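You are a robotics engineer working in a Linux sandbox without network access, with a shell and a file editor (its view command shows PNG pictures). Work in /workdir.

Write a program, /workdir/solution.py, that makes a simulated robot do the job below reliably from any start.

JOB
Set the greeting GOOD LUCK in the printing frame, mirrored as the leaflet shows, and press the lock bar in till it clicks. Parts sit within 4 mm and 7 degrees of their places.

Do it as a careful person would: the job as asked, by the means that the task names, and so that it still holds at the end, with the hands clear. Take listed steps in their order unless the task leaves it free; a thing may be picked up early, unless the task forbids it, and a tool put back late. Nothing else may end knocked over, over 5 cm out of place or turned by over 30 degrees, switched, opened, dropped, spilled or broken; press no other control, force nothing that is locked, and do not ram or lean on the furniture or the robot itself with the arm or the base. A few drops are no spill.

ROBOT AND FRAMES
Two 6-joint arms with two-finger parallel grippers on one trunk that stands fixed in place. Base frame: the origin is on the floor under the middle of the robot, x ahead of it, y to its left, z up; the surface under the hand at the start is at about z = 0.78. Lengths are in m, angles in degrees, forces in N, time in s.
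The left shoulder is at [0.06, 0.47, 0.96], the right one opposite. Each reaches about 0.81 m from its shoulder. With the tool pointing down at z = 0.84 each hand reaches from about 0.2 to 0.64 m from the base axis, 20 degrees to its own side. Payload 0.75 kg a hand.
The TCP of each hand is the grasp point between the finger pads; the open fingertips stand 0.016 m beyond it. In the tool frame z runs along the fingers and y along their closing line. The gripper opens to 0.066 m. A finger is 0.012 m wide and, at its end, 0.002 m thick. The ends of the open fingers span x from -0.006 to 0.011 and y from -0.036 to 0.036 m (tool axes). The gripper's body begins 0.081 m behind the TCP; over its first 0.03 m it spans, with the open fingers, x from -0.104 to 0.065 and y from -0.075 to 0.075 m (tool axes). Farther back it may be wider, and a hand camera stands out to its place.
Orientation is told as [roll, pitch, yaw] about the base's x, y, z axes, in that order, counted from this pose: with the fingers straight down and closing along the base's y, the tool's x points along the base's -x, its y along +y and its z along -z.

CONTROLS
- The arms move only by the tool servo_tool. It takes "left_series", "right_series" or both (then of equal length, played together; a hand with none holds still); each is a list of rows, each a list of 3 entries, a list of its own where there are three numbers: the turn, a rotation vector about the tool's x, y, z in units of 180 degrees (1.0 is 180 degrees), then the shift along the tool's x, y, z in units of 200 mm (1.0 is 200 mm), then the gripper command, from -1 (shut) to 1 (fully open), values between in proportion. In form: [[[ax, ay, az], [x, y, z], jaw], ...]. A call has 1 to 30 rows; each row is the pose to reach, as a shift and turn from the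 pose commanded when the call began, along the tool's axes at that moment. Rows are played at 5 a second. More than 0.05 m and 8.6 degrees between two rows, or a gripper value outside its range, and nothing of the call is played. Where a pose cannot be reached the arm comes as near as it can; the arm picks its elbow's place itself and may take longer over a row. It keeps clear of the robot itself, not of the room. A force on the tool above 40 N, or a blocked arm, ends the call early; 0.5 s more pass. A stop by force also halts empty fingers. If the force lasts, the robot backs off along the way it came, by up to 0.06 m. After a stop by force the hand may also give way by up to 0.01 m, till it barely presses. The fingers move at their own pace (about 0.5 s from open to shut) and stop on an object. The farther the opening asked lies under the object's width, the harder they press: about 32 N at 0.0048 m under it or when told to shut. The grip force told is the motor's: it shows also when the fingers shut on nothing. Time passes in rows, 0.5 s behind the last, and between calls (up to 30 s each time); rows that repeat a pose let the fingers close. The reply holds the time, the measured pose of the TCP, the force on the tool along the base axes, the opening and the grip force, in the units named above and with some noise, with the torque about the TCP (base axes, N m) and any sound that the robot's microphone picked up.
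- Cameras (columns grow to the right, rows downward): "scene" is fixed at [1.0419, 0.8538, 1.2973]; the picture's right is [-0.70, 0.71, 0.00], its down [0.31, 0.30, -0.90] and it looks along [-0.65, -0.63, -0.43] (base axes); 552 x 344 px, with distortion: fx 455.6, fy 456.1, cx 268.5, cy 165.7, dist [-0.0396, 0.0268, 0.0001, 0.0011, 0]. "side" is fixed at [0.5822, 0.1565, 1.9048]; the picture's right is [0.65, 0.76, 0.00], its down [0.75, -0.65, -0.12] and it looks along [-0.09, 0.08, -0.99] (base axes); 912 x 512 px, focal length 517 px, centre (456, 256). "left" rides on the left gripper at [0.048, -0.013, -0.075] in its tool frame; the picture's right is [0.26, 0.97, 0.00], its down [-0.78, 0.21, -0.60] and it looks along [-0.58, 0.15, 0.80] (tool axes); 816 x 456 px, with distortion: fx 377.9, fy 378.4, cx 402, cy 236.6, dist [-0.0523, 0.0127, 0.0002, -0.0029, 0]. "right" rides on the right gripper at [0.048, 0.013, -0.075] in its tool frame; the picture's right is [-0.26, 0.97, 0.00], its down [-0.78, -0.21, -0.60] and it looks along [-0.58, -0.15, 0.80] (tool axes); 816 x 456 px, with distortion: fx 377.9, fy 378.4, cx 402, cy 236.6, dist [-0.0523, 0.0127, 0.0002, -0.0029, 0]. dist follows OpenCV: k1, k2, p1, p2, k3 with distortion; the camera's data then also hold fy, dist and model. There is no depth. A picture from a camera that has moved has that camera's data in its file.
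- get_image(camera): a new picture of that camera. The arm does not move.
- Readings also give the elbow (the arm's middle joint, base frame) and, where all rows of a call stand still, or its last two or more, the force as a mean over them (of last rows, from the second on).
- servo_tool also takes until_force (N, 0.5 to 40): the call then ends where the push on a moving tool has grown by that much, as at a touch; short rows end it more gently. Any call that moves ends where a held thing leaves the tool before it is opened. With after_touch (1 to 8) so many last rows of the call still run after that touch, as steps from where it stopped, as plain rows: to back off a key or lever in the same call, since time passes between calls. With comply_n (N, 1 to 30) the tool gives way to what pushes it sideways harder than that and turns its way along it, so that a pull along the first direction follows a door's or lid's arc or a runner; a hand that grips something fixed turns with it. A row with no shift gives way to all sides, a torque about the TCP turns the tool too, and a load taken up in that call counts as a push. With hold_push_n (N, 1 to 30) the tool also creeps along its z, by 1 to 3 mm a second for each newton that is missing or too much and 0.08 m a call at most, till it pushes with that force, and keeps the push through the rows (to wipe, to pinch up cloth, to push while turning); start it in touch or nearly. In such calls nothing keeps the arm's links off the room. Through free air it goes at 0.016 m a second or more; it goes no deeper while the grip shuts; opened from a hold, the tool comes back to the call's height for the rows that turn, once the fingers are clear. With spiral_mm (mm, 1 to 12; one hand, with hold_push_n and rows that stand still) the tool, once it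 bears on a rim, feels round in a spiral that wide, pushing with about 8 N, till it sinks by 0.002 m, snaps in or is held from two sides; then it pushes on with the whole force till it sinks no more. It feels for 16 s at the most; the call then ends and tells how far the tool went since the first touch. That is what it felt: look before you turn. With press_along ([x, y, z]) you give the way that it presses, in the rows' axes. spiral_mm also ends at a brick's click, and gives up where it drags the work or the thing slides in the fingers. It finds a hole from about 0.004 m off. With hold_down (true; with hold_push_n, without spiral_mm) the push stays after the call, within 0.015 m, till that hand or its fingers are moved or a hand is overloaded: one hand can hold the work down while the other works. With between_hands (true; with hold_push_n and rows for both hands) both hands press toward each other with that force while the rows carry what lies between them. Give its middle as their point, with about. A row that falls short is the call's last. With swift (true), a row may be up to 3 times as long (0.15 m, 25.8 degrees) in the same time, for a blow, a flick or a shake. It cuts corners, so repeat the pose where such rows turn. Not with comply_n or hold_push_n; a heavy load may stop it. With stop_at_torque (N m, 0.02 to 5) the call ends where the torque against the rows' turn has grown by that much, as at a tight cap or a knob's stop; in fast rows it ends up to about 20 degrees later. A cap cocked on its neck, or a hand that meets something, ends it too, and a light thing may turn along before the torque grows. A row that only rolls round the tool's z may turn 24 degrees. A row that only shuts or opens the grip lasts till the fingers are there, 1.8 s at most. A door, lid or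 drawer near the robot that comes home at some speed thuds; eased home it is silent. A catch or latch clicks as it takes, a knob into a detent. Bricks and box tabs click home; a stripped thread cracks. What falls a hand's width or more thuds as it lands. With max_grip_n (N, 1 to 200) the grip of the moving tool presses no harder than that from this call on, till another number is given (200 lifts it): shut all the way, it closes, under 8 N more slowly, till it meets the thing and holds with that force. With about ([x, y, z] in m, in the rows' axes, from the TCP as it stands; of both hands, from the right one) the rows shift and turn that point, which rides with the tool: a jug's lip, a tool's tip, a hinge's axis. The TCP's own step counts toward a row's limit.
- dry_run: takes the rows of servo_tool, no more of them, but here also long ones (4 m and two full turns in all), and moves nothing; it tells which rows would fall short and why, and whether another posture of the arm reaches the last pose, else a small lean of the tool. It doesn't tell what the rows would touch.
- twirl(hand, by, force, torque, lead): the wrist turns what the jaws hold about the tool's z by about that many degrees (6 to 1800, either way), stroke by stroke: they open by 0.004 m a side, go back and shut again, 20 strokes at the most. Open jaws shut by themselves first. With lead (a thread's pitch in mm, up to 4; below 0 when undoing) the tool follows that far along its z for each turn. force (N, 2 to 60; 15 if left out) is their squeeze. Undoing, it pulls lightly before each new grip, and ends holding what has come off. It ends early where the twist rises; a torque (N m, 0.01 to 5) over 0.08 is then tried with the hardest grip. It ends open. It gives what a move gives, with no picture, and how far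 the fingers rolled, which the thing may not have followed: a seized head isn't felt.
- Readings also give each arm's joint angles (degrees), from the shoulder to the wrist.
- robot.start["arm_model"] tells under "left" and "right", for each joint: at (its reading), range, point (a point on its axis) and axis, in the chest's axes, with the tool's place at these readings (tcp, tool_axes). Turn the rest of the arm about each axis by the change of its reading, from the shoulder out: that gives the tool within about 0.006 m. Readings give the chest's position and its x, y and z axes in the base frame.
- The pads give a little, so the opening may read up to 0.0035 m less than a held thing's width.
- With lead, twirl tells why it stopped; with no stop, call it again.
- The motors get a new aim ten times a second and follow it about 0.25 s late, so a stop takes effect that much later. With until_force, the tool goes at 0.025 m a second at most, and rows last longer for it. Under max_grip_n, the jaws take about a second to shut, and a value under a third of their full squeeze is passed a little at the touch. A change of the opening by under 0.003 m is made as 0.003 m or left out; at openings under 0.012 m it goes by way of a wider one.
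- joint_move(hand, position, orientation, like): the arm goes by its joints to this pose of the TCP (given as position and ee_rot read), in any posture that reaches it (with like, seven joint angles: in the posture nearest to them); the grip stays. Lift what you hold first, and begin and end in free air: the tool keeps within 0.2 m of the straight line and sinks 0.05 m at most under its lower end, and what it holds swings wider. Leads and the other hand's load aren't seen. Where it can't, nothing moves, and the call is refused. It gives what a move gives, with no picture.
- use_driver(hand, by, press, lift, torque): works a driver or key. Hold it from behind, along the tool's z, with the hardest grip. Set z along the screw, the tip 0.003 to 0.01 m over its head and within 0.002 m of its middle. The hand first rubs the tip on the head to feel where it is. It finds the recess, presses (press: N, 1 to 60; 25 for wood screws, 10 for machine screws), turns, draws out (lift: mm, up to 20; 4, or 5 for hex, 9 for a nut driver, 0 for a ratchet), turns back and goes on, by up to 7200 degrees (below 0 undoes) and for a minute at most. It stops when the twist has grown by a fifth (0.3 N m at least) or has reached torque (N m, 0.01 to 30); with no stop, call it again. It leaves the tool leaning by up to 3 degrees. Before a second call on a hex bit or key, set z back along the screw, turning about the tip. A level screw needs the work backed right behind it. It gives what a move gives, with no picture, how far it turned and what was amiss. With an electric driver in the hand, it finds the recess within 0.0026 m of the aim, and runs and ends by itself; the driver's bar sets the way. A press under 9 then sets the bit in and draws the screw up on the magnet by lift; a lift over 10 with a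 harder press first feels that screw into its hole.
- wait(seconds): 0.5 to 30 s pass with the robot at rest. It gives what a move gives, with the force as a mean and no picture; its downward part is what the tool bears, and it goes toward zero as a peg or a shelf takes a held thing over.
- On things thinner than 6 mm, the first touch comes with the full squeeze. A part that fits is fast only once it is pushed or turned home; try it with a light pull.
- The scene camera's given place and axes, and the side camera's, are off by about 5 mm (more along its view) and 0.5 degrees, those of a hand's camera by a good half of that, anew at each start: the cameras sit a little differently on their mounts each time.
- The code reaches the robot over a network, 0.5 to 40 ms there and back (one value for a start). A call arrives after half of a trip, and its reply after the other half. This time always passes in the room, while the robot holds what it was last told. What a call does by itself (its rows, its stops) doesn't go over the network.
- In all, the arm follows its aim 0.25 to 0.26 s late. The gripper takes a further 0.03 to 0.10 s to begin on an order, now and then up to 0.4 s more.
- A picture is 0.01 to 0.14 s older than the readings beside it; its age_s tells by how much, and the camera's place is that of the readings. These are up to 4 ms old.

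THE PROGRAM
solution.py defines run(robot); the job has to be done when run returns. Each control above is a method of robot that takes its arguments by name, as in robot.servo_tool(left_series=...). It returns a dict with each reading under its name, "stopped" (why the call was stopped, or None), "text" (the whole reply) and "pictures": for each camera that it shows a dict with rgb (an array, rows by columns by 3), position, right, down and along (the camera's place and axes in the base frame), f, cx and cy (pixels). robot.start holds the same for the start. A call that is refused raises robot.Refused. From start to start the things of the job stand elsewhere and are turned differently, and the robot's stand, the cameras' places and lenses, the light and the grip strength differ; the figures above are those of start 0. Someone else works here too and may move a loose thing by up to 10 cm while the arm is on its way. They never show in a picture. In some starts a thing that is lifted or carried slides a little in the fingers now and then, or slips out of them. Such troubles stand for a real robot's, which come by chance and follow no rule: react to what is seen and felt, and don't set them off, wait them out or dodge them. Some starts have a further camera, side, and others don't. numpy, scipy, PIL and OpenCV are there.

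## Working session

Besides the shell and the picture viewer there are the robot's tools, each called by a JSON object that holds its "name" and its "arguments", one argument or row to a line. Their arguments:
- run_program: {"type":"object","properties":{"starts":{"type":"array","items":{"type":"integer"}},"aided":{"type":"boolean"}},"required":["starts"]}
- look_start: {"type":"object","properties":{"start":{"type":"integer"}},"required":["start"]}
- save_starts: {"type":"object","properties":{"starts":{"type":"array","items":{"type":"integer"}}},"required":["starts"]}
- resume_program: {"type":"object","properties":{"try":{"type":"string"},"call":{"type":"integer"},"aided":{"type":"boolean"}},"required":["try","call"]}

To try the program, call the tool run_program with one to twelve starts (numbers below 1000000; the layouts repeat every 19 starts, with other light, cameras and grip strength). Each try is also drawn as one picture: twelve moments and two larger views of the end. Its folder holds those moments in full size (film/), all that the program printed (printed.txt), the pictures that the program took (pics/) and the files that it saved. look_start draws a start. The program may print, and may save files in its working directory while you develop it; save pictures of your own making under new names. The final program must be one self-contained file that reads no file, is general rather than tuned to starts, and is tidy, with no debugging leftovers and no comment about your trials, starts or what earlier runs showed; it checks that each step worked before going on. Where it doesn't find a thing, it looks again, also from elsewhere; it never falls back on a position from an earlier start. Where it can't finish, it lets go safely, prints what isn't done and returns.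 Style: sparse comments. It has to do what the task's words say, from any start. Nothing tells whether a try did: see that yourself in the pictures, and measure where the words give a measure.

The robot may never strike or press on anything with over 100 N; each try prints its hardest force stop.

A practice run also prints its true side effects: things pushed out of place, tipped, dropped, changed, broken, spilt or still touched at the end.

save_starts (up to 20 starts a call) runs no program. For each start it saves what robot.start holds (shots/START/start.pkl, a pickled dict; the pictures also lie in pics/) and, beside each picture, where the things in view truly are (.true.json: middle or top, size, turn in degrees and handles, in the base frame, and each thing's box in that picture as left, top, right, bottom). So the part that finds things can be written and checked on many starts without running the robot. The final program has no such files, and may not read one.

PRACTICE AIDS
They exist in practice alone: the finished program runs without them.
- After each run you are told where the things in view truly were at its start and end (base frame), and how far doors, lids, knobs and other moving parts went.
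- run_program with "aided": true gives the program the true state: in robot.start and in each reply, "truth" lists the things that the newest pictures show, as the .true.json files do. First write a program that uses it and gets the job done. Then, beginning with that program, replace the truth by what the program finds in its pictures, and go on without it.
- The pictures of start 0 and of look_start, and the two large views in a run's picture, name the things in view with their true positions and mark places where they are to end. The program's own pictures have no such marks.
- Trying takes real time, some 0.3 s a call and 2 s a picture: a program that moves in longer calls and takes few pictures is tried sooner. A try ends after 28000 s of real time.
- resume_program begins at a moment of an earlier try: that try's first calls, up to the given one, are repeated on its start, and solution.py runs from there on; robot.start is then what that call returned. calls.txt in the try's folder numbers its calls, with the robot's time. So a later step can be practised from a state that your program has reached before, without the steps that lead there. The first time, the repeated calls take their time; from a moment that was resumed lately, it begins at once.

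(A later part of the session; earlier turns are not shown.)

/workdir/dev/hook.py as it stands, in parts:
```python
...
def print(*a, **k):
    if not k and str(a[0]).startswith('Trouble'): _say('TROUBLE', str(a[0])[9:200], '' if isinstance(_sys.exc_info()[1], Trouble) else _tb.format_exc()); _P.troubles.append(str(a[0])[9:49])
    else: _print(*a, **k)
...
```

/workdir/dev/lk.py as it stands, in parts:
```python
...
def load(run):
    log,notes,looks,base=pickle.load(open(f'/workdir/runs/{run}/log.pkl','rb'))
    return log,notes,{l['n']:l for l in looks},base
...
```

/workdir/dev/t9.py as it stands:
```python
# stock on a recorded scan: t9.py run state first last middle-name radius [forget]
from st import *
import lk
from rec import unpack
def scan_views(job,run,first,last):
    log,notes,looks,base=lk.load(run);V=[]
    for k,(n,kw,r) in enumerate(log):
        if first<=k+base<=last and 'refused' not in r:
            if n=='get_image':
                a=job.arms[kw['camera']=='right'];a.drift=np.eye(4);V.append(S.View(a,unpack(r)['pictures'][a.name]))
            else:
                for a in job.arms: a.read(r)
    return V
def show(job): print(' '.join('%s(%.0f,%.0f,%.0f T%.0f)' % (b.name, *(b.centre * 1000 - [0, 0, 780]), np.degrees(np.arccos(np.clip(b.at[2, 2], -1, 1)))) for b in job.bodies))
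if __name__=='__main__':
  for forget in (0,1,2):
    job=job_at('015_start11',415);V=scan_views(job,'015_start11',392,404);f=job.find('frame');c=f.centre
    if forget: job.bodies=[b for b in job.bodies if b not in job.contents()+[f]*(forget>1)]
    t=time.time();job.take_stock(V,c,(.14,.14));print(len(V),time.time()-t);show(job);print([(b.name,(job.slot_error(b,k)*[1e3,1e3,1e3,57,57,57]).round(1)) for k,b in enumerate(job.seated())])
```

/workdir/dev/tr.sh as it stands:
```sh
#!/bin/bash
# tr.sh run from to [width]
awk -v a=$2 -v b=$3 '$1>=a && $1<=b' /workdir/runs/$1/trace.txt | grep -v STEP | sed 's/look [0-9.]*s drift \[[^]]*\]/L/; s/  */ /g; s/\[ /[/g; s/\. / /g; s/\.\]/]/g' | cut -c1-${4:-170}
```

```bash
cd /workdir; cat src/4_vision.py; cat dev/t39.py; cat dev/t40.py
```

```text
# ---------------------------------------------------------------- measuring in pictures

def sample(image, pixels, method=cv2.INTER_LINEAR):
    pixels = pixels.astype(np.float32)
    return cv2.remap(image, pixels[..., 0], pixels[..., 1], method, borderMode=cv2.BORDER_REPLICATE)


class View:
    """A picture of a hand camera, and where that camera was."""

    def __init__(self, arm, picture):
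        self.arm, self.q, self.opening = arm, arm.q, arm.opening
        self.image = picture['rgb'].astype(np.float32) / 255
        self.focus = np.array([picture['f'], picture.get('fy', picture['f'])])
        self.centre = np.array([picture['cx'], picture['cy']])
        self.distortion = np.array(picture.get('dist', np.zeros(5)), float)
        self.at, self.expected = arm.hand() @ arm.camera_in_hand, arm.camera(arm.q)
        self.doubt = np.repeat([MM, 0.2 * DEG], 3)
        tone = cv2.blur(np.sqrt(self.image + 0.01), (3, 1))
        self.grain = max(np.median(length(tone[2::8] - tone[:-2:8])), 0.005)
        self.edge_maps = None
        self.mask_hand()

    def mask_hand(self):
        hidden = np.zeros(self.image.shape[:2], np.uint8)
        wedge = [[x, y, z] for z, back, front, *ys in FINGER for x in (back, front) for y in ys]
        knuckle = [[x * MM, y * MM, z * MM] for x, z in arc(17, -68, 11, 11, -70, 110) for y in (6, 29)]
        parts = [(points + Y * self.opening / 2) * [1, side, 1] for points in (wedge, knuckle) for side in (-1, 1)]
        for points in parts:
            local = apply(inverse(self.arm.camera_in_hand), points)
            local = ((local + local[:, None]) / 2).reshape(-1, 3)
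            cv2.fillConvexPoly(hidden, cv2.convexHull(self.pixels(local).astype(np.int32)), 1)
        self.free = 1 - cv2.dilate(hidden, np.ones((7, 7)))
        self.free[:4] = self.free[-4:] = self.free[:, :4] = self.free[:, -4:] = 0

    def pixels(self, local):
        flat = local[..., :2] / np.maximum(local[..., 2:], MM)
        x, y = flat[..., 0], flat[..., 1]
        k1, k2, p1, p2, k3 = self.distortion
        r = np.minimum(x * x + y * y, 2)
        bend = 1 + r * (k1 + r * (k2 + r * k3))
        tight = r < 2
        return np.stack([x * bend + tight * (2 * p1 * x * y + p2 * (r + 2 * x * x)),
                         y * bend + tight * (2 * p2 * x * y + p1 * (r + 2 * y * y))], -1) * self.focus + self.centre

    def local(self, points):
        return (points - origin(self.at)) @ axes(self.at)

    def project(self, points):
        return self.pixels(self.local(points))

    def shows(self, pixels):
        height, width = self.free.shape
        return self.free[np.clip(pixels[..., 1], 0, height - 1).astype(int),
                         np.clip(pixels[..., 0], 0, width - 1).astype(int)] > 0

    def rays(self, pixels):
        flat = cv2.undistortPoints(((pixels - self.centre) / self.focus)[:, None], AXES, self.distortion)[:, 0]
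        return np.c_[flat, np.ones(len(flat))]

    def hidden(self, points, bodies, own=None):
        result = np.zeros(len(points), bool)
        eye, middle = origin(self.at), points.mean(0)
        aside, reach = cross(AXES, unit(middle - eye)), length(points - middle).max() + 10 * MM
        for body in bodies:
            if length((body.centre - eye) @ aside) > length(body.half) + reach:
                continue
            grow = 0.4 * MM if body is not own and body.name not in ('board', 'frame') else -0.3 * MM
            for at, half in body.boxes():
                start, way = (points - origin(at)) @ axes(at), (eye - points) @ axes(at) + 1e-12
                low, high = (-half - grow - start) / way, (half + grow - start) / way
                leaves = np.maximum(low, high).min(1)
                result |= (leaves > np.minimum(low, high).max(1)) & (leaves > 0.005)
        return result

    def edges(self, body, others):
        """The body's edge points in sight: their numbers, pixels and normals in the picture."""
        shape, turned = body.shape, axes(body.at).T
        own = shape.points * body.stretch
        points = apply(body.at, own)
        slant = dot(shape.normals, unit((origin(self.at) - body.centre) @ turned.T - own)[:, None])
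        facing, pixels = slant > 0, self.project(points)
        seen = np.flatnonzero(np.where(shape.ridges, facing.any(1), (slant > [0.4, 0]).all(1)) & self.shows(pixels))
        if len(seen):
            seen = seen[~self.hidden(points[seen], {body, *others}, body)]
        points, pixels = points[seen], pixels[seen]
        along = self.project(points + 0.1 * MM * shape.directions[seen] @ turned) - pixels
        normals = unit(along)[:, ::-1] * [-1, 1]
        spans = shape.spans[seen] @ turned
        widths = np.abs(dot(self.project(points[:, None] + spans) - pixels[:, None], normals[:, None]))
        clear = ((~facing[seen] | (widths > 3.5) | ~spans.any(-1)).all(1)
                 & (length(along) * self.local(points)[:, 2] > 0.025 * MM * self.focus[0]))
        return seen[clear], pixels[clear], normals[clear]

    def profiles(self, pixels, normals, reach):
        """Offsets across the edges, with the contrast there as seen and in linear light."""
        steps = np.arange(-reach - 2, reach + 2.1, 0.5)
        line = pixels[:, None] + steps[:, None] * normals[:, None]
        along = (normals[:, ::-1] * [1, -1])[:, None]
        colours = sum(sample(self.image, line + k * along, cv2.INTER_CUBIC) for k in (-1.2, 0, 1.2)).clip(0) / 3
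        tone, light = np.sqrt(colours + 0.01), colours ** 2.2
        return ((steps[3:] + steps[:-3]) / 2, length(tone[:, 3:] - tone[:, :-3]) / self.grain,
                length(light[:, 3:] - light[:, :-3]))

    def find_edges(self, pixels, normals, reach):
        """The offset of the likeliest edge near each point, and how clear it is (0 to 1)."""
        offsets, contrast, light = self.profiles(pixels, normals, reach)
        inner = contrast[:, 2:-2]
        peaks = (inner >= contrast[:, 1:-3]) & (inner > contrast[:, 3:-1])
        score = peaks * np.minimum(inner, 10 + 0.1 * inner) * np.exp(-(offsets[2:-2] / reach) ** 2)
        rows, best = np.arange(len(pixels)), score.argmax(1) + 2
        clear = np.clip((contrast[rows, best] - 1.8) / 4, 0, 1) * (score.max(1) > 0)
        best += np.argmax([light[rows, best + k] for k in (-1, 0, 1)], 0) - 1
        a, b, c = (light[rows, best + k] for k in (-1, 0, 1))
        return offsets[best] + np.clip(0.25 * (a - c) / np.minimum(a - 2 * b + c, -1e-9), -0.5, 0.5), clear

    def slopes(self, points, normals):
        """How far a pixel moves along its normal when its point moves."""
        local = self.local(points)
        return (np.c_[normals, -dot(normals, local[:, :2]) / local[:, 2]]
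                * self.focus[0] / local[:, 2:] @ axes(self.at).T)


def levers(slopes, points, centre):
    return np.c_[slopes, cross(points - centre, slopes)]


class Fit:
    """One least-squares step for the poses of views and bodies, and for the arms' calibration."""

    def __init__(self, views, bodies=(), arms=()):
        self.views, self.bodies, self.arms = views, bodies, arms
        things = [*views, *bodies, *arms]
        sizes = [6] * len(views) + [9] * len(bodies) + [len(Arm.SPREAD)] * len(arms)
        self.columns = dict(zip(things, np.split(np.arange(sum(sizes)), np.cumsum(sizes))))
        self.matrix, self.pull = np.zeros((sum(sizes),) * 2), np.zeros(sum(sizes))

    def add(self, errors, weights, *terms):
        terms = [(self.columns[thing][:slope.shape[1]], slope) for thing, slope in terms if thing in self.columns]
        if terms:
            columns, slopes = (np.hstack(part) for part in zip(*terms))
            self.matrix[np.ix_(columns, columns)] += slopes.T @ (slopes * weights[:, None])
            self.pull[columns] += slopes.T @ (weights * errors)

    def solve(self):
        for view in self.views:
            if view.arm in self.arms:
                model = view.arm.camera(view.q)
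                tweaks = view.arm.calibration + 1e-5 * np.eye(len(Arm.SPREAD))
                slopes = step_between(model, view.arm.camera(view.q, tweaks)).T / 1e-5
                self.add(step_between(view.at, model), np.repeat([0.25 * MM, 0.05 * DEG], 3) ** -2,
                         (view, np.eye(6)), (view.arm, -slopes))
            else:
                self.add(step_between(view.at, view.expected), view.doubt ** -2, (view, np.eye(6)))
        for body in self.bodies:
            doubt = np.r_[body.doubt, [0.06 if body.elastic else 1e-5] * 3]
            slopes, lever = block_diag(body.doubt_axes.T, body.doubt_axes.T, AXES), np.eye(6)
            if body.carrier:
                lever[:3] = levers(AXES, body.centre, body.carrier.centre)
            errors = np.r_[step_between(body.at, body.expected), (1 - body.stretch) * body.elastic]
            self.add(slopes @ errors, doubt ** -2, (body, slopes), (body.carrier, -slopes[:, :6] @ lever))
        for arm in self.arms:
            self.add(-arm.calibration, Arm.SPREAD ** -2, (arm, np.eye(len(Arm.SPREAD))))
        step = np.linalg.solve(self.matrix, self.pull)
        for thing in [*self.views, *self.bodies]:
            thing.at = nudged(thing.at, step[self.columns[thing]])
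        for body in self.bodies:
            body.stretch = body.stretch + step[self.columns[body][6:]]
        for arm in self.arms:
            arm.calibration = arm.calibration + step[self.columns[arm]]


def match_features(views):
    """Pairs of views with the rays along which both see the same spots."""
    sift, found = cv2.SIFT_create(700, contrastThreshold=0.02), []
    for view in views:
        grey = np.sqrt(view.image.mean(2))
        points, codes = sift.detectAndCompute((grey * 255).astype(np.uint8), cv2.erode(view.free, np.ones((13, 13))))
        if len(points) > 10:
            found.append((view, view.rays(np.array([point.pt for point in points]) - 0.25),
                          np.sqrt(codes / codes.sum(1, keepdims=True))))
    pairs = []
    for (a, rays_a, codes_a), (b, rays_b, codes_b) in itertools.combinations(found, 2):
        distance = 2 - 2 * codes_a @ codes_b.T
        best, two = distance.argmin(1), np.partition(distance, 1, axis=1)
        good = (two[:, 0] < 0.65 * two[:, 1]) & (distance.argmin(0)[best] == np.arange(len(best)))
        if good.sum() >= 5:
            pairs.append((a, b, rays_a[good], rays_b[best[good]]))
    return pairs


def add_features(fit, pairs, slack):
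    """Rays to one spot meet, and mostly near the table's top."""
    for a, b, *rays in pairs:
        rays = [ray @ axes(view.at).T for view, ray in zip((a, b), rays)]
        leans = [ray / np.minimum(ray[:, 2:], -0.1) for ray in rays]
        hits = [origin(view.at) + lean * (TABLE_HEIGHT + 6 * MM - view.at[2, 3]) for view, lean in zip((a, b), leans)]
        parallax, apart = leans[0] - leans[1], hits[1] - hits[0]
        ways = [cross(Z, unit(parallax)), unit(parallax)]
        doubts = [slack, np.hypot(slack, 15 * MM * length(parallax))]
        errors = [dot(apart, way) for way in ways]
        trust = (1 + (errors[0] / doubts[0]) ** 2 + (errors[1] / doubts[1]) ** 2) ** -2
        for way, error, share in zip(ways, errors, (0.2, 0.2 * (slack > 3 * MM))):
            slopes = [levers(way - Z * dot(way, lean)[:, None], hit, origin(view.at))
                      for view, lean, hit in zip((a, b), leans, hits)]
            fit.add(error, share * trust / slack ** 2, (a, slopes[0]), (b, -slopes[1]))


def calibrate(views, pairs):
    arms = list(dict.fromkeys(view.arm for view in views))
    for slack in np.repeat([60, 30, 15, 8, 4, 2, 1, 0.5], 3) * MM:
        fit = Fit(views, arms=arms)
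        add_features(fit, pairs, slack)
        fit.solve()


def refine(views, bodies, others=(), reaches=(5, 3, 2), cameras=False, arms=(), pairs=()):
    """Moves the bodies, and the cameras if asked, till the bodies' edges lie on the pictures'."""
    everything = {*bodies, *others}
    for reach in reaches:
        matches = []
        for view, body in itertools.product(views, bodies):
            seen, pixels, normals = view.edges(body, everything)
            if len(seen):
                offsets, clear = view.find_edges(pixels, normals, reach)
                matches.append((view, body, seen, pixels + offsets[:, None] * normals, normals, clear))
        for slack in (reach / 2, reach / 3):
            fit = Fit(views if cameras else [], bodies, arms)
            add_features(fit, pairs, 0.5 * MM)
            for view, body, seen, found, normals, clear in matches:
                own = body.shape.points[seen]
                points = apply(body.at, own * body.stretch)
                errors, slopes = dot(found - view.project(points), normals), view.slopes(points, normals)
                fit.add(errors, clear / (1 + (errors / slack) ** 2) ** 2,
                        (view, -levers(slopes, points, origin(view.at))),
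                        (body, np.c_[levers(slopes, points, body.centre), slopes @ axes(body.at) * own]))
            fit.solve()


def edge_hits(views, body, others):
    """For each of the body's edge points in sight, whether it lies on an edge (0 to 1)."""
    hits = [[]]
    for view in views:
        seen, pixels, normals = view.edges(body, others)
        if len(seen):
            offsets, clear = view.find_edges(pixels, normals, 2)
            hits.append(np.minimum(3 * clear, 1) * (np.abs(offsets) < 1))
    return np.concatenate(hits)


def support(views, body, others):
    """The share of the body's edge points in sight that lie on an edge, and their number."""
    hits = edge_hits(views, body, others)
    return hits.sum() / max(len(hits), 1), len(hits)


def best_step(views, bodies, others, steps, along=AXES):
    """Which of the steps along these axes best brings the bodies onto edges; short ones are preferred."""
    score = -5 * np.sqrt(length(steps / (np.abs(steps).max(0) + 1e-9)))
    steps = (steps.reshape(-1, 2, 3) @ along.T).reshape(-1, 6)
    for view, body in itertools.product(views, bodies):
        seen, pixels, normals = view.edges(body, {*bodies, *others})
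        if len(seen):
            points = apply(body.at, body.shape.points[seen] * body.stretch)
            moves = levers(view.slopes(points, normals), points, bodies[0].centre) @ steps.T
            offsets, contrast, _ = view.profiles(pixels, normals, min(np.ceil(np.abs(moves).max()), 40))
            ridge = contrast >= cv2.dilate(contrast, np.ones((1, 5)))
            gain = cv2.dilate((ridge * np.clip((contrast - 1.8) / 6, 0, 1)).astype(np.float32), np.ones((1, 5)))
            gain = cv2.GaussianBlur(gain, (9, 1), 2)
            index = np.clip(np.round((moves - offsets[0]) * 2), 0, len(offsets) - 1).astype(int)
            score = score + np.take_along_axis(gain, index, 1).sum(0)
    return steps[score.argmax()]


def slide(views, bodies, others, steps):
    """Moves bodies together by the best of the steps, if they fit better after it."""
    def share():
        return np.mean([0, *np.concatenate([edge_hits(views, body, others) for body in bodies])])

    first, before, poses = bodies[0], share(), [body.at for body in bodies]
    step = best_step(views, bodies, others, steps, about(Z, heading(first.at)))
    if step.any():
        motion = nudged(first.at, step) @ inverse(first.at)
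        for body in bodies:
            body.at = motion @ body.at
        refine(views, bodies, others, (4, 3, 2))
        if share() < before + 0.02:
            for body, at in zip(bodies, poses):
                body.at = at


def fingertip_shape(opening):
    def corner(side, z, x, y):
        section = finger_section(z * MM)
        return np.array([section[x], side * (section[y] + opening / 2), z * MM])

    shape = Shape(Z)
    for side in (-1, 1):
        for start, end in (((0, 1, 3), (-22, 1, 3)), ((0, 0, 2), (-37, 0, 2)), ((0, 0, 2), (0, 1, 2))):
            shape.line(corner(side, *start), corner(side, *end), (-Z, -Z), spacing=1.5 * MM)
    shape.solids.append((Z, 0 * Z))
    return shape.done()


def find_fingers(arm, views):
    """Measures where the camera sits relative to the fingertips, from their outline."""
    view = copy.copy(views[0])
    view.image = np.median([other.image for other in views], 0)
    view.free = np.ones_like(view.free)
    view.expected, view.doubt = arm.camera_in_hand, np.repeat([6 * MM, 0.3 * DEG], 3)
    fingers = Body('fingers', np.eye(4), FIXED)
    fingers.shape = fingertip_shape(np.mean([other.opening for other in views]))
    best = (0, None)
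    for guess in sorted(grid([-9, 0, 9], [-9, 0, 9], [-16, -8, 0, 8, 16]) * MM, key=length):
        view.at = shifted(view.expected, guess)
        for reach in (6, 2):
            steps = grid(*[np.linspace(-reach, reach, 13) * MM] * 3, [0], [0], [0])
            view.at = shifted(view.at, -best_step([view], [fingers], [], steps)[:3])
        refine([view], [fingers], [], (6, 4, 3, 2, 2), cameras=True)
        best = max(best, (support([view], fingers, [])[0], view.at), key=lambda found: found[0])
        if best[0] > 0.93:
            break
    if best[0] < 0.8:
        raise Trouble(f'the {arm.name} fingertips are not to be made out')
    arm.camera_in_hand = best[1]
    for other in views:
        other.mask_hand()
# replay looks near the spacer, printing where it ends: t39.py run[:first-last] ...
from scans import *
from sol import *
np.set_printoptions(precision=0,suppress=True)
for arg in sys.argv[1:]:
    run,_,rng=arg.partition(':');a,b=map(int,rng.split('-')) if rng else (0,9999)
    log,notes,looks,base=lk.load(run);job=S.Job(rb);out=[];cnt=0;sh=[]
    for n,l in sorted(looks.items()):
        job.bodies=lk.bodies(l['before']);fr=job.find('frame')
        if not a<=n<=b or not fr: continue
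        arm=job.arms[l['hand']=='right'];v=lk.view(log,base,l);v.expected=l['model'];v.at=l['drift0']@l['model']
        arm.camera_in_hand=l['cih'];arm.q=l['q'];arm.opening=l['opening'];arm.camera=lambda q,c=None,m=l['model']:m;arm.drift=l['drift0'];v.arm=arm
        arm.load=arm.held=None
        if l['load']: arm.load=Body(l['load'][0],l['load'][1]);arm.load.stretch=l['load'][2];arm.load.elastic=False;arm.held=l['held0']
        sp=job.find('spacer') or (arm.load if arm.load and arm.load.name=='spacer' else None)
        if not sp or length(sp.centre-origin(arm.hand()))>.13: continue
        sought=job.bodies[l['sought']] if l['sought'] and len(l['before'])==len(l['after']) else None
        job.photo=lambda a:v;old=[x[1] for x in l['after']+[l['load']]*bool(l['load']) if x[0]=='spacer'][0]
        try: ok=job.look(arm,sought);tr='' if ok else 'unseen'
        except Trouble as e: tr=str(e)
        d=step_between(old,sp.at).reshape(2,3)@axes(old);d=np.r_[d[0]*1e3,np.degrees(d[1])];s=support([v],sp,job.bodies+[arm.load]*bool(arm.load));cnt+=1
        if sp is sought or sp is arm.load: sh.append(s[0])
        if rng or tr or np.abs(d[:3]).max()>2 or abs(d[4])>3: out.append('%d%s %s s%.2f/%d %s'%(n,'h'*(sp is arm.load),d,*s,tr))
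    print(run[4:],cnt,'min s%.2f'%min(sh+[1]),*out,sep='\n   ' if rng else ' ',flush=True)
import sys,sol as S,numpy as np,cv2,lk
from data import montage
se,sk=S.search,S.seek;ims=[]
def search(v,n,c,t,*a,**k):
    r=se(v,n,c,t,*a,**k);print('  search',n,'%.2f'%r[1],S.support(v,r[0],a[1]));ims.append(lk.draw(v[0],[r[0]]));return r
def seek(v,b,o,t):
    if b.name=='spacer': print('seek',S.support(v,b,o));ims.append(lk.draw(v[0],[b]))
    return sk(v,b,o,t)
S.search,S.seek=search,seek
exec(open('t39.py').read().replace('from sol import *','from sol import *;search=seek=None'))
montage(ims[:4],2,'m.png',1,list('1234'))
```

```bash
cd /workdir; cat src/5_find.py
```

```text
# ---------------------------------------------------------------- finding things

class Chart:
    """The table seen from above, put together from several views."""

    def __init__(self, views, middle, size, cell):
        self.views, self.cell = views, cell
        self.shape = tuple(np.ceil(np.array(size) / cell / 8).astype(int) * 8)
        self.corner = np.array(middle[:2]) - (np.array(self.shape) - 1) * cell / 2
        self.places = self.corner + cell * np.moveaxis(np.indices(self.shape), 0, -1)

    def flatten(self, view, image, height):
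        coarse = self.corner + self.cell * (8 * np.moveaxis(np.indices(np.array(self.shape) // 8 + 2), 0, -1) - 4.5)
        pixels = view.project(np.dstack([coarse, np.full(coarse.shape[:2], height)])).astype(np.float32)
        pixels = cv2.resize(pixels, None, fx=8, fy=8)[8:-8, 8:-8]
        return cv2.remap(image, pixels, None, cv2.INTER_LINEAR)

    def colours(self, height):
        """The logarithms of red, green and blue, as the median over the views."""
        layers = np.array([self.flatten(view, np.dstack([view.image, view.free]).astype(np.float32), height)
                           for view in self.views])
        seen = layers[..., 3:] > 0.99
        ranked = np.sort(np.where(seen, layers[..., :3], 1), axis=0)
        return np.log(np.take_along_axis(ranked, np.maximum(seen.sum(0) - 1, 0)[None] // 2, 0)[0] + 0.03)

    def relief(self, floor):
        """How surely something stands above the board's height, and the height of its top."""
        details, heights = [], floor + np.arange(0, 60, 2.5) * MM
        for view in self.views:
            tone = cv2.GaussianBlur(np.log(view.image + 0.03), (0, 0), 1)
            tone -= cv2.blur(tone, (15, 15))
            tone /= np.sqrt(cv2.blur(dot(tone, tone), (9, 9)) + 0.04 ** 2)[..., None]
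            details.append(np.dstack([tone, np.ones_like(tone[..., 0])])
                           * cv2.erode(view.free, np.ones((9, 9)))[..., None])
        agreement = []
        for height in heights:
            total = squares = 0
            for view, detail in zip(self.views, details):
                layer = self.flatten(view, detail, height)
                total, squares = total + layer, squares + layer * layer
            pairs = total * total - squares
            agreement.append(cv2.GaussianBlur(pairs[..., :3].sum(2) / np.maximum(pairs[..., 3], 4),
                                              (0, 0), 5 * MM / self.cell))
        low, high = np.split(np.array(agreement), [6])
        return high.max(0) - low[:5].max(0), heights[6 + high.argmax(0)]

    def covered(self, boxes, margin):
        mask = np.zeros(self.shape, np.uint8)
        for at, half in boxes:
            corners = (apply(at, grid(*[(-1, 1)] * 3) * (half + margin))[:, :2] - self.corner) / self.cell
            cv2.fillConvexPoly(mask, cv2.convexHull(np.round(corners[:, ::-1]).astype(np.int32)), 1)
        return mask > 0

    def peaks(self, score, count, apart):
        score, found = score.copy(), []
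        for _ in range(count):
            cell = np.unravel_index(score.argmax(), self.shape)
            found.append(cell)
            score[length(self.places - self.places[cell]) < apart] = -np.inf
        return found

    def rectangles(self, score, size, rim, count, yaws=np.arange(0, 180, 3) * DEG):
        """Places and yaws of rectangles that score higher than the rim around them."""
        reach = int((length(np.array(size[:2])) / 2 + rim) / self.cell)
        offsets = self.cell * (np.moveaxis(np.indices((2 * reach + 1,) * 2), 0, -1) - reach)
        results = []
        for yaw in yaws:
            outside = (np.abs(offsets @ about(Z, yaw)[:2, :2]) - np.array(size[:2]) / 2).max(-1)
            inside = outside < 0
            around = ~inside & (outside < rim)
            results.append(cv2.filter2D(score.astype(np.float32), -1, inside / inside.sum() - around / around.sum()))
        results = np.array(results)
        return [(self.places[cell], yaws[results[:, cell[0], cell[1]].argmax()])
                for cell in self.peaks(results.max(0), count, 25 * MM)]


def nearest_views(views, point, count=7):
    showing = [view for view in views if view.shows(view.project(point))]
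    return sorted(showing, key=lambda view: length(origin(view.at) - point))[:count]


def edge_maps(view):
    """For eight directions, how near each pixel is to an edge across that direction."""
    if view.edge_maps is None:
        tone = cv2.GaussianBlur(np.sqrt(view.image + 0.01), (0, 0), 1)
        across, down = (cv2.Sobel(tone, -1, *order) / (5 * view.grain) for order in ((1, 0), (0, 1)))
        xx, xy, yy = dot(across, across), dot(across, down), dot(down, down)
        maps = []
        for angle in np.arange(8) * np.pi / 8:
            swing = (xx - yy) / 2 * np.cos(2 * angle) + xy * np.sin(2 * angle)
            power = np.sqrt(np.abs((xx + yy) / 2 + swing)) - np.sqrt(np.abs((xx + yy) / 2 - swing))
            power = cv2.GaussianBlur(np.sqrt(np.clip((power - 0.5) / 5, 0, 1)), (0, 0), 1.2)
            maps.append(np.round((power - 0.3) * 100) * view.free)
        view.edge_maps = np.array(maps, np.int8)
    return view.edge_maps


def search(views, name, centre, turns, spread, others, pivot=0 * Z, doubt=LOOSE):
    """The best fitting body of that name among the turns, with its pivot near the centre; and its support."""
    shape = SHAPES[name]
    some = np.linspace(0, len(shape.points) - 1, 48 if name == 'block' else 110).astype(int)
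    points, directions = (part[some] @ transposed(turns) for part in (shape.points - pivot, shape.directions))
    shifts = grid(*[np.linspace(-far, far, 1 + 2 * round(far / (2 * MM))) for far in spread])
    score = np.zeros((len(turns), len(shifts)))
    views = nearest_views(views, centre)
    for view in views:
        eye = (origin(view.at) - centre) @ turns + pivot
        facing = dot(shape.normals[some], (eye[:, None] - shape.points[some])[:, :, None]) > 0
        seen = np.where(shape.ridges[some], facing.any(-1), facing.all(-1))
        pixels = view.project(centre + points)
        along = view.project(centre + points + directions * MM) - pixels
        bins = np.round(np.arctan2(along[..., 0], -along[..., 1]) * 8 / np.pi).astype(int) % 8
        maps = edge_maps(view)
        strides = np.array([1, maps.shape[2]])
        seen &= ((pixels >= 0) & (pixels < maps.shape[:0:-1])).all(-1)
        index = bins * maps[0].size + np.round(pixels).astype(int) @ strides - 2 * maps.size * ~seen
        moves = np.round(view.project(centre + shifts) - view.project(centre)).astype(int) @ strides
        for k, spots in enumerate(index):
            score[k] += maps.take(spots[:, None] + moves, mode='clip').sum(0, dtype=np.int32)
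    best = (None, 0)
    for _ in range(2 if views else 0):
        k, shift = np.unravel_index(score.argmax(), score.shape)
        score[length(rotvec(turns @ turns[k].T)) < 13 * DEG] = -np.inf
        body = Body(name, pose(turns[k], centre + shifts[shift] - turns[k] @ pivot), doubt)
        refine(views, [body], others, (4, 3, 2, 2))
        share, count = support(views, body, others)
        best = max(best, (body, share * (count > 40)), key=lambda found: found[1])
    return best


def seek(views, body, others, tilts):
    """Moves a poorly fitting body to where it clearly fits better nearby, with an end raised by one of the tilts."""
    share, count = support(nearest_views(views, body.centre), body, others)
    yawed = about(Z, np.arange(-3, 4) * 1.2 * MM / length(body.half)) @ axes(body.at)
    for tilt, centre in zip(tilts, body.centre + np.outer(np.abs(tilts), body.half[0] * Z)):
        if share < 0.88 and count > 20:
            found, better = search(views, body.name, centre, yawed @ about(Y, tilt), [10 * MM, 10 * MM, 0],
                                   others, doubt=SLIDING)
            if better > max(share + 0.1, 0.75):
                share = better
                body.expect(found.at, SEEN)


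def polish(views, body, others):
    """Refines a poorly fitting body from nearby poses too, and keeps the best fit."""
    best = (support(views, body, others)[0], body.at, body.stretch)
    for step in np.tile(np.vstack([np.eye(6), -np.eye(6)])[::-1], (2, 1)) * np.repeat([3 * MM, 10 * DEG], 3):
        if best[0] < 0.85:
            body.expect(best[1] @ nudged(np.eye(4), step), LOOSE)
            refine(views, [body], others, (4, 3, 2))
            best = max(best, (support(views, body, others)[0], body.at, body.stretch), key=lambda fit: fit[0])
    share, body.at, body.stretch = best
    return share


def paint(views, body, points):
    """The logarithm of the colour that most views see at these points of a body."""
    colours = [[np.zeros(3)]]
    for view in nearest_views(views, body.centre):
        pixels = view.project(apply(body.at, points))
        colours.append(sample(view.image, pixels[None])[0][view.shows(pixels)])
    return np.log(np.median(np.vstack(colours), 0) + 0.03)


def letter_patterns():
    """Every letter in four turns, each also slightly askew, at 2 px a millimetre."""
    names, patterns = [], []
    for letter, quarter, skew in itertools.product(LETTERS, range(4), (-8, 0, 8)):
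        warp = cv2.getRotationMatrix2D((139.5, 139.5), -90 * quarter - skew, 1)
        image = cv2.warpAffine(draw_letter(letter).astype(np.float32), warp, (280, 280))
        image = cv2.resize(cv2.GaussianBlur(image, (0, 0), 6), (56, 56), interpolation=cv2.INTER_AREA)
        names.append((letter, (90 * quarter + skew) * DEG))
        patterns.append(image)
    return names, np.array(patterns)


PATTERN_NAMES, PATTERNS = letter_patterns()
FACES = np.array([AXES, about(X, np.pi / 2), about(X, -np.pi / 2), about(Y, np.pi / 2), about(Y, -np.pi / 2),
                  about(X, np.pi)])


def read_face(views, body, face, others):
    """How well a letter matches one face of a block, that letter and the block's pose; None if unseen."""
    height = np.abs(face[:, 2]) @ body.half + RELIEF * (0.3 if body.name == 'block' else 0.8)
    plane = body.at @ pose(face, height * face[:, 2])
    points = apply(plane, np.c_[grid(*[(np.arange(56) - 27.5) * MM / 2] * 2)[:, ::-1], np.zeros(56 * 56)])
    others = [other for other in others if other is not body]
    total = weight = parallax = 0
    for view in views:
        sight = origin(view.at) - origin(plane)
        slant, pixels = unit(sight) @ plane[:3, 2], view.project(points)
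        if slant > 0.3 and view.shows(pixels).mean() > 0.97 and not view.hidden(origin(plane)[None], others)[0]:
            colours = sample(view.image, pixels.reshape(56, 56, 2))
            share = slant ** 4 / length(sight) ** 2
            total = total + share * np.log((colours[..., 2] + 0.03) / (colours[..., 0] + 0.03))
            parallax = parallax + share * unit(sight) @ axes(plane) / slant
            weight += share
    if not weight:
        return None
    walls = np.round(np.outer(np.linspace(-0.2, 0.8, 9), parallax[1::-1] / weight) * RELIEF / (MM / 2)).astype(int)
    patterns = np.max([np.roll(PATTERNS, wall, (1, 2)) for wall in np.unique(walls, axis=0)], 0)
    masks = np.maximum(np.roll(np.pad(np.ones((44, 44), np.float32), 6), walls[-1], (0, 1)), patterns) ** 2
    patterns, masks = (part[:, 6:-6, 6:-6].reshape(len(part), -1) for part in (patterns, masks))
    masks /= masks.sum(1, keepdims=True)
    patterns -= dot(patterns, masks)[:, None]
    windows = np.lib.stride_tricks.sliding_window_view(np.float32(total / weight), (44, 44)).reshape(169, -1)
    variance = np.maximum(windows ** 2 @ masks.T - (windows @ masks.T) ** 2, 0.12 ** 2)
    match = windows @ (patterns * masks).T / np.sqrt(variance * dot(patterns ** 2, masks))
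    place, best = np.unravel_index(match.argmax(), match.shape)
    letter, angle = PATTERN_NAMES[best]
    shift = np.r_[(place % 13 - 6) * MM / 2, (place // 13 - 6) * MM / 2, -BLOCK_HEIGHT / 2 - 0.8 * RELIEF]
    return match.max(), letter, plane @ pose(about(Z, angle), shift)


def wood_share(views, block, others):
    """How much of a block's plain faces is seen in the colour of wood."""
    spots, tints = grid(*[(-0.75, 0, 0.75)] * 2, [1]), [[]]
    for view, face in itertools.product(views, FACES[1:]):
        points = apply(block.at, spots @ face.T * block.half)
        if unit(origin(view.at) - points.mean(0)) @ axes(block.at) @ face[:, 2] > 0.25:
            pixels = view.project(points)
            colours = sample(view.image, pixels[None])[0][view.shows(pixels) & ~view.hidden(points, others)]
            tints.append(np.log(colours + 0.03) @ [1, 0, -1])
    tints = np.concatenate(tints)
    return np.mean(tints > max(0.6 * np.median(tints), 0.1)) if len(tints) else 1


def read_block(views, body, others):
    """The block as a letter if one of its faces shows one, else as it was."""
    others = [other for other in others if other is not body]
    readings = [read_face(views, body, face, others) for face in FACES]
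    for match, letter, at in sorted(filter(None, readings), key=lambda reading: -reading[0])[:2]:
        for _ in range(2 if match > 0.55 else 0):
            block = Body(letter, at)
            near = nearest_views(views, block.centre)
            refine(near, [block], others, (4, 3, 2, 2))
            match, letter, at = read_face(views, block, AXES, others) or (0, letter, at)
            if (match > 0.75 and letter == block.name and support(near, block, others)[0] > 0.55
                    and abs(at[:3, 1] @ block.at[:3, 1]) > 0.9
                    and (block.at[2, 2] > 0.7 or wood_share(near, block, others) > 0.85)):
                return block
    return body


def misread(view, body, others):
    """Whether a close view clearly shows another letter on a block, or its letter turned."""
    match, letter, at = read_face([view], body, AXES, others) or (0, '', None)
    return match > 0.88 and (letter != body.name or (at[:3, 1] @ body.at[:3, 1]) ** (1 + (letter == 'O')) < 0.7)


def leaning(angles, directions):
    return np.array([AXES] + [turn(angle * DEG * about(Z, way * DEG)[:, 0])
                              for angle in angles for way in range(0, 360, 360 // directions)])


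def find_board(views):
    chart = Chart(views, (0.42, 0), (0.6, 1.1), 3 * MM)
    colours = chart.colours(TABLE_HEIGHT + BOARD[2])
    green = np.clip(colours[..., 1] - colours[..., 0], -0.1, 0.25)
    (place, yaw), = chart.rectangles(green, BOARD, 20 * MM, 1, yaws=np.arange(-30, 30, 1.5) * DEG)
    board = Body('board', pose(about(Z, yaw), np.r_[place, TABLE_HEIGHT + BOARD[2] / 2]),
                 np.r_[10 * MM, 10 * MM, 2 * MM, 0.02 * DEG, 0.02 * DEG, 3 * DEG])
    refine(views, [board], reaches=(8, 5, 3, 2))
    return board if support(views, board, [])[0] > 0.5 else None


def find_leaflet(views, board):
    """The white sheet that stands beyond the board's left end."""
    steps = grid(np.arange(-150, -40, 3) * MM, np.arange(255, 360, 3) * MM, np.arange(-9, 10, 1.5) * DEG)
    poses = pose(about(Z, steps[:, 2]) @ about(Y, -LEAFLET_SLOPE),
                 board.centre + np.c_[steps[:, :2], np.full(len(steps), 2 * MM - BOARD[2] / 2)])
    along = np.linspace(5, 150, 14)[:, None] * MM
    points, inward = np.vstack([1.6 * along * X, along * Y]), np.repeat([Y, X], len(along), 0) * 3 * MM
    score = np.zeros(len(poses))
    for view in views:
        inside, outside = (view.project(apply(poses, points + side * inward)) for side in (1, -1))
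        white = np.log(cv2.blur(view.image, (3, 3)) + 0.03) @ np.float32([-1.5, 0, 2])
        score += (np.clip(sample(white, inside) - sample(white, outside), -0.2, 0.2)
                  * view.shows(inside) * view.shows(outside)).sum(1)
    leaflet = Body('leaflet', poses[score.argmax()], np.r_[4 * MM, 4 * MM, MM, 0.1 * DEG, 0.3 * DEG, 2 * DEG])
    refine(views, [leaflet], reaches=(6, 4, 3, 2))
    share, count = support(views, leaflet, [])
    return leaflet if share > 0.55 and count > 30 else None


def find_frame(chart, colours, floor, others):
    """The frame, on either side of its red stripe."""
    found = (None, 0.5)
    for place, yaw in chart.rectangles(np.clip(colours[..., 0] - colours[..., 1], 0.1, 0.9), STRIPE, 4 * MM, 3):
        for facing in about(Z, yaw + np.array([0, np.pi])):
            turns = leaning((5, 10), 8)[:, None] @ facing @ about(Z, np.array([-1.5, 0, 1.5]) * DEG)
            centre = np.r_[place, floor + 12 * MM] - STRIPE_PLACE[1] * facing[:, 1]
            spread = [2 * MM, 2 * MM, 4 * MM]
            frame, share = search(chart.views, 'frame', centre, turns.reshape(-1, 3, 3), spread, others)
            if share > found[1] and has_its_colour(chart.views, frame):
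                found = (frame, share)
        if found[1] > 0.75:
            break
    return found[0]


def find_bar(name, chart, colours, raised, floor, others):
    """The spacer by its brown wood, the lock by its brass knob."""
    red, green, blue = np.moveaxis(colours, 2, 0)
    if name == 'spacer':
        brown = np.where(cv2.dilate(raised, np.ones((7, 7))) > 0.1, np.clip(red - green, 0.1, 0.6), 0.1)
        spots = [spot for cue in (brown, np.clip(raised, 0, 0.4)) for spot in chart.rectangles(cue, SPACER, 12 * MM, 3)]
        angles, pivot = grid(range(-30, 31, 15), range(-15, 16, 5), range(-2, 3, 2)), 0 * Z
    else:
        spots = chart.rectangles(np.clip(green - blue, 0.35, 1), KNOB, 6 * MM, 3)
        angles, pivot = grid(range(-120, 121, 15), range(-12, 13, 6), np.arange(-7.5, 8, 2.5)), KNOB[2] * Z
    found = (None, 0.5)
    for place, yaw in spots:
        turns = about(Z, yaw) @ Rotation.from_euler('xyz', angles, degrees=True).as_matrix()
        centre = np.r_[place, floor + 18 * MM]
        bar, share = search(chart.views, name, centre, turns, [8 * MM, 8 * MM, 12 * MM], others, pivot)
        if share > found[1] and has_its_colour(chart.views, bar):
            found = (bar, share)
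        if found[1] > 0.7:
            break
    return found[0]


def has_its_colour(views, body):
    along = np.outer(np.linspace(-1, 1, 9), X)
    if body.name == 'lock':
        knob = paint(views, body, along * 10 * MM + Z * 13 * MM)
        ends = paint(views, body, along[[0, 1, -2, -1]] * 40 * MM)
        return knob[0] - knob[2] > ends[0] - ends[2] + 0.25 and ends[0] - ends[2] < 0.3
    if body.name == 'frame':
        return paint(views, body, along * 30 * MM + STRIPE_PLACE) @ [1, -1, 0] > 0.3
    red, green, blue = paint(views, body, along * 0.8 * body.half)
    return red - green > 0.12 if body.name == 'spacer' else red - blue > 0.1


def find_block(views, centre, others):
    best = (None, 0.45)
    flat = about(Z, np.arange(0, 90, 7.5) * DEG)
    for turns in (flat, (leaning((15, 30), 12)[1:, None] @ flat).reshape(-1, 3, 3)):
        block, share = search(views, 'block', centre, turns, [8 * MM, 8 * MM, 6 * MM], others)
        if share > 0.25:
            letter = read_block(views, block, others)
            if letter is not block:
                return letter
            if share > best[1] and has_its_colour(views, block):
                best = (block, share)
    return best[0]


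def find_things(views, middle, size, bodies, wanted, leaflet):
    """Seeks the wanted frame and bars, then blocks, in this area; yields a new body or None for each guess."""
    floor = bodies[0].centre[2] - BOARD[2] / 2
    chart = Chart(views, middle, size, 1.5 * MM)
    raised, tops = chart.relief(floor)
    colours = chart.colours(floor + 22 * MM)
    raised *= (chart.places[..., 0] > TABLE_EDGE + 20 * MM) & ~chart.covered([leaflet], 0)

    def unexplained():
        parts = [box for body in bodies[1:] for box in body.boxes()[body.name == 'frame':]]
        return raised * ~chart.covered(parts, 4 * MM)

    for name in wanted:
        yield (find_frame(chart, colours, floor, bodies) if name == 'frame'
               else find_bar(name, chart, colours, unexplained(), floor, bodies))
    wooden = cv2.dilate(cv2.blur(colours[..., 0] - colours[..., 2], (9, 9)), np.ones((5, 5))) > 0.1
    for cell in chart.peaks(unexplained() * wooden, 30, 18 * MM):
        if unexplained()[cell] > 0.18:
            block = find_block(views, np.r_[chart.places[cell], tops[cell] - 12 * MM], bodies)
            taken = [box for body in bodies for box in body.boxes()]
            new = block and block.centre[2] > floor + 7 * MM and clearance(block.centre[None, None], 6 * MM, taken) > 0
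            yield block if new else None
```

```bash
cd /workdir/dev; cat t19.py; cat scans.py; cat ed.py; ./tr.sh 023_start123 186 215 200 | head -60
```

```text
# t19.py run state first last x y radius [drop name]
from t9 import *
from data import montage
import cv2
run=sys.argv[1];st,a,b=map(int,sys.argv[2:5]);c=np.r_[float(sys.argv[5]),float(sys.argv[6]),795]/1000;r=float(sys.argv[7])
job=job_at(run,st);V=scan_views(job,run,a,b)
if len(sys.argv)>8: job.bodies=[x for x in job.bodies if S.length(x.centre[:2]-c[:2])>float(sys.argv[8]) or x.name=='board']
fb=S.find_block;se=S.search
def find_block(v,ce,o):
    t=time.time();x=fb(v,ce,o);print('cand',(ce*1000).round(),x and (x.name,(x.centre*1000).round()),L,'%.1fs'%(time.time()-t));L.clear();return x
L=[]
def search(*a,**k):
    x=se(*a,**k);L.append(round(float(x[1]),2));return x
S.find_block,S.search=find_block,search
t=time.time();job.take_stock(V,c,(2*r,2*r));print(len(V),time.time()-t);show(job)
ims=[lk.draw(v,job.bodies) for v in V]
ch=S.Chart(V,c,(2*r,2*r),.0015);raised,tops=ch.relief(.78);col=np.exp(ch.colours(.802))
im=np.hstack([np.dstack([np.clip(raised*600,0,255)]*3),np.clip(col*255,0,255)]).astype(np.uint8)
ims.append(cv2.resize(im,(816,456)))
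montage(ims,3,'m.png',.7,list('123456'))
from t9 import *
import re,os
def short(nm): return nm[7].upper() if nm.startswith('letter') else {'printing frame':'frame','project board':'board','spacer bar':'spacer','lock bar':'lock'}.get(nm,nm)
def stocks(run):
    out=[]
    for l in open(f'/workdir/runs/{run}/trace.txt'):
        m=re.match(r' *(\d+) +\d+ stock \d+s (\d+)',l)
        if m: out.append((int(m[1]),int(m[2])))
    return out
def setup(run,n,k):
    log,notes,looks,base=lk.load(run)
    states=sorted(int(f.split('_')[-1][:-4]) for f in glob.glob(f'/workdir/runs/{run}/state_*.pkl'))
    after=[s for s in states if s>=n]
    if not after: return None
    job=job_at(run,after[0]);pics=[i+base for i,c in enumerate(log) if c[0]=='get_image' and i+base<=n][-k:]
    V=scan_views(job,run,pics[0]-1,n);T={}
    for i in pics:
        for t in log[i-base][2].get('truth',[]): T[short(t['name']),tuple(t['centre'])]=dict(t,name=short(t['name']))
    board=job.find('board')
    if k>8: c,size=board.centre+[.02,0,0],(.4,.68);job.bodies=[board]
    else:
        hits=[];hs=[]
        for v in V:
            d=v.at[:3,:3]@S.about(S.X,6*S.DEG)[:,2];t=(.795-v.at[2,3])/d[2];hits.append(v.at[:3,3]+t*d);hs.append(t)
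        c=np.mean(hits,0);r=.04 if np.mean(hs)<.22 else .12;size=(2*r,2*r)
        job.bodies=[b for b in job.bodies if b.name!='block' and not (b.name in S.LETTERS and b.at[2,2]<.95 and (np.abs(b.centre-c)[:2]<r).all())]
    return job,V,c,size,list(T.values())
def nearest(T,b):
    t=min(T,key=lambda t:np.linalg.norm(np.array(t['centre'])-b.centre));return t,np.linalg.norm(np.array(t['centre'])-b.centre)*1000
def sub(f,a,b,n=1):
    f='/workdir/src/'+f if '/' not in f else f
    s=open(f).read(); assert a in s,(f,a); open(f,'w').write(s.replace(a,b) if n==0 else s.replace(a,b,n))
def cut(f,a,b,new):
    f='/workdir/src/'+f if '/' not in f else f
    s=open(f).read(); i=s.index(a); j=s.index(b,i+1) if b else len(s); open(f,'w').write(s[:i]+new+s[j:])
 186 421 grip 40.7 -> 42.2 F 3
 187 422 grip 49.7 -> 50.0 F 0
 188 424 line 32 uv [-0.4 1.2 -1.4 -0.2 0.2 -0 ] F [-1 0 -5]
 189 424 grip 66.0 -> 66.0 F 0
 190 424 L | spacer [0 0.6 5.4 6.4 1.8 0.4] s0.88/43 | slot [-0.6 -0.2 5.3 -0.1 6.6 0.5]
 190 424 TROUBLE there is no way to move the spacer 
 190 424 RECOVER [[421 55.8 807.1]]
 191 428 line 33 [1.6 0.7 0.7 -0.2 -0.1 -0.1] F [-1 0 -4]
 203 459 stock 13s 5 @421,56,120 board(357,92,4 T0) frame(412,53,14 T0) lock(287,27,14 T0) K(358,-107,20 T0) T(355,246,19 T0) P(434,-119,20 T0) L(423,199,19 T0) Q(291,243,19 T0) C(256,305,19 T0) block
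 203 459 TROUBLE there is no way to move the spacer 
 203 459 RECOVER [[420.9 56 805.7]]
 204 468 line 0 [-0.6 0.3 2.7 -0.1 -0.2 -0.1] F [5 -6 0]
```

```bash
cd /workdir/dev; cat t9.py; ls ../runs/023_start123/state_* | head -40; python3 - <<'E'
import lk
log,notes,looks,base=lk.load('023_start123')
print(base,[ (i+base,c[0]) for i,c in enumerate(log) if 188<=i+base<=216])
E
```

```text
# stock on a recorded scan: t9.py run state first last middle-name radius [forget]
from st import *
import lk
from rec import unpack
def scan_views(job,run,first,last):
    log,notes,looks,base=lk.load(run);V=[]
    for k,(n,kw,r) in enumerate(log):
        if first<=k+base<=last and 'refused' not in r:
            if n=='get_image':
                a=job.arms[kw['camera']=='right'];a.drift=np.eye(4);V.append(S.View(a,unpack(r)['pictures'][a.name]))
            else:
                for a in job.arms: a.read(r)
    return V
def show(job): print(' '.join('%s(%.0f,%.0f,%.0f T%.0f)' % (b.name, *(b.centre * 1000 - [0, 0, 780]), np.degrees(np.arccos(np.clip(b.at[2, 2], -1, 1)))) for b in job.bodies))
if __name__=='__main__':
  for forget in (0,1,2):
    job=job_at('015_start11',415);V=scan_views(job,'015_start11',392,404);f=job.find('frame');c=f.centre
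    if forget: job.bodies=[b for b in job.bodies if b not in job.contents()+[f]*(forget>1)]
    t=time.time();job.take_stock(V,c,(.14,.14));print(len(V),time.time()-t);show(job);print([(b.name,(job.slot_error(b,k)*[1e3,1e3,1e3,57,57,57]).round(1)) for k,b in enumerate(job.seated())])
../runs/023_start123/state_107.pkl
../runs/023_start123/state_123.pkl
../runs/023_start123/state_141.pkl
../runs/023_start123/state_160.pkl
../runs/023_start123/state_179.pkl
../runs/023_start123/state_190.pkl
../runs/023_start123/state_203.pkl
../runs/023_start123/state_217.pkl
../runs/023_start123/state_231.pkl
../runs/023_start123/state_247.pkl
../runs/023_start123/state_258.pkl
../runs/023_start123/state_272.pkl
../runs/023_start123/state_288.pkl
../runs/023_start123/state_306.pkl
../runs/023_start123/state_324.pkl
../runs/023_start123/state_344.pkl
../runs/023_start123/state_68.pkl
../runs/023_start123/state_88.pkl
0 [(188, 'servo_tool'), (189, 'servo_tool'), (190, 'get_image'), (191, 'servo_tool'), (192, 'joint_move'), (193, 'servo_tool'), (194, 'get_image'), (195, 'servo_tool'), (196, 'get_image'), (197, 'servo_tool'), (198, 'get_image'), (199, 'servo_tool'), (200, 'get_image'), (201, 'servo_tool'), (202, 'get_image'), (203, 'wait'), (204, 'servo_tool'), (205, 'joint_move'), (206, 'servo_tool'), (207, 'servo_tool'), (208, 'get_image'), (209, 'servo_tool'), (210, 'get_image'), (211, 'servo_tool'), (212, 'get_image'), (213, 'servo_tool'), (214, 'get_image'), (215, 'servo_tool'), (216, 'get_image')]
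```

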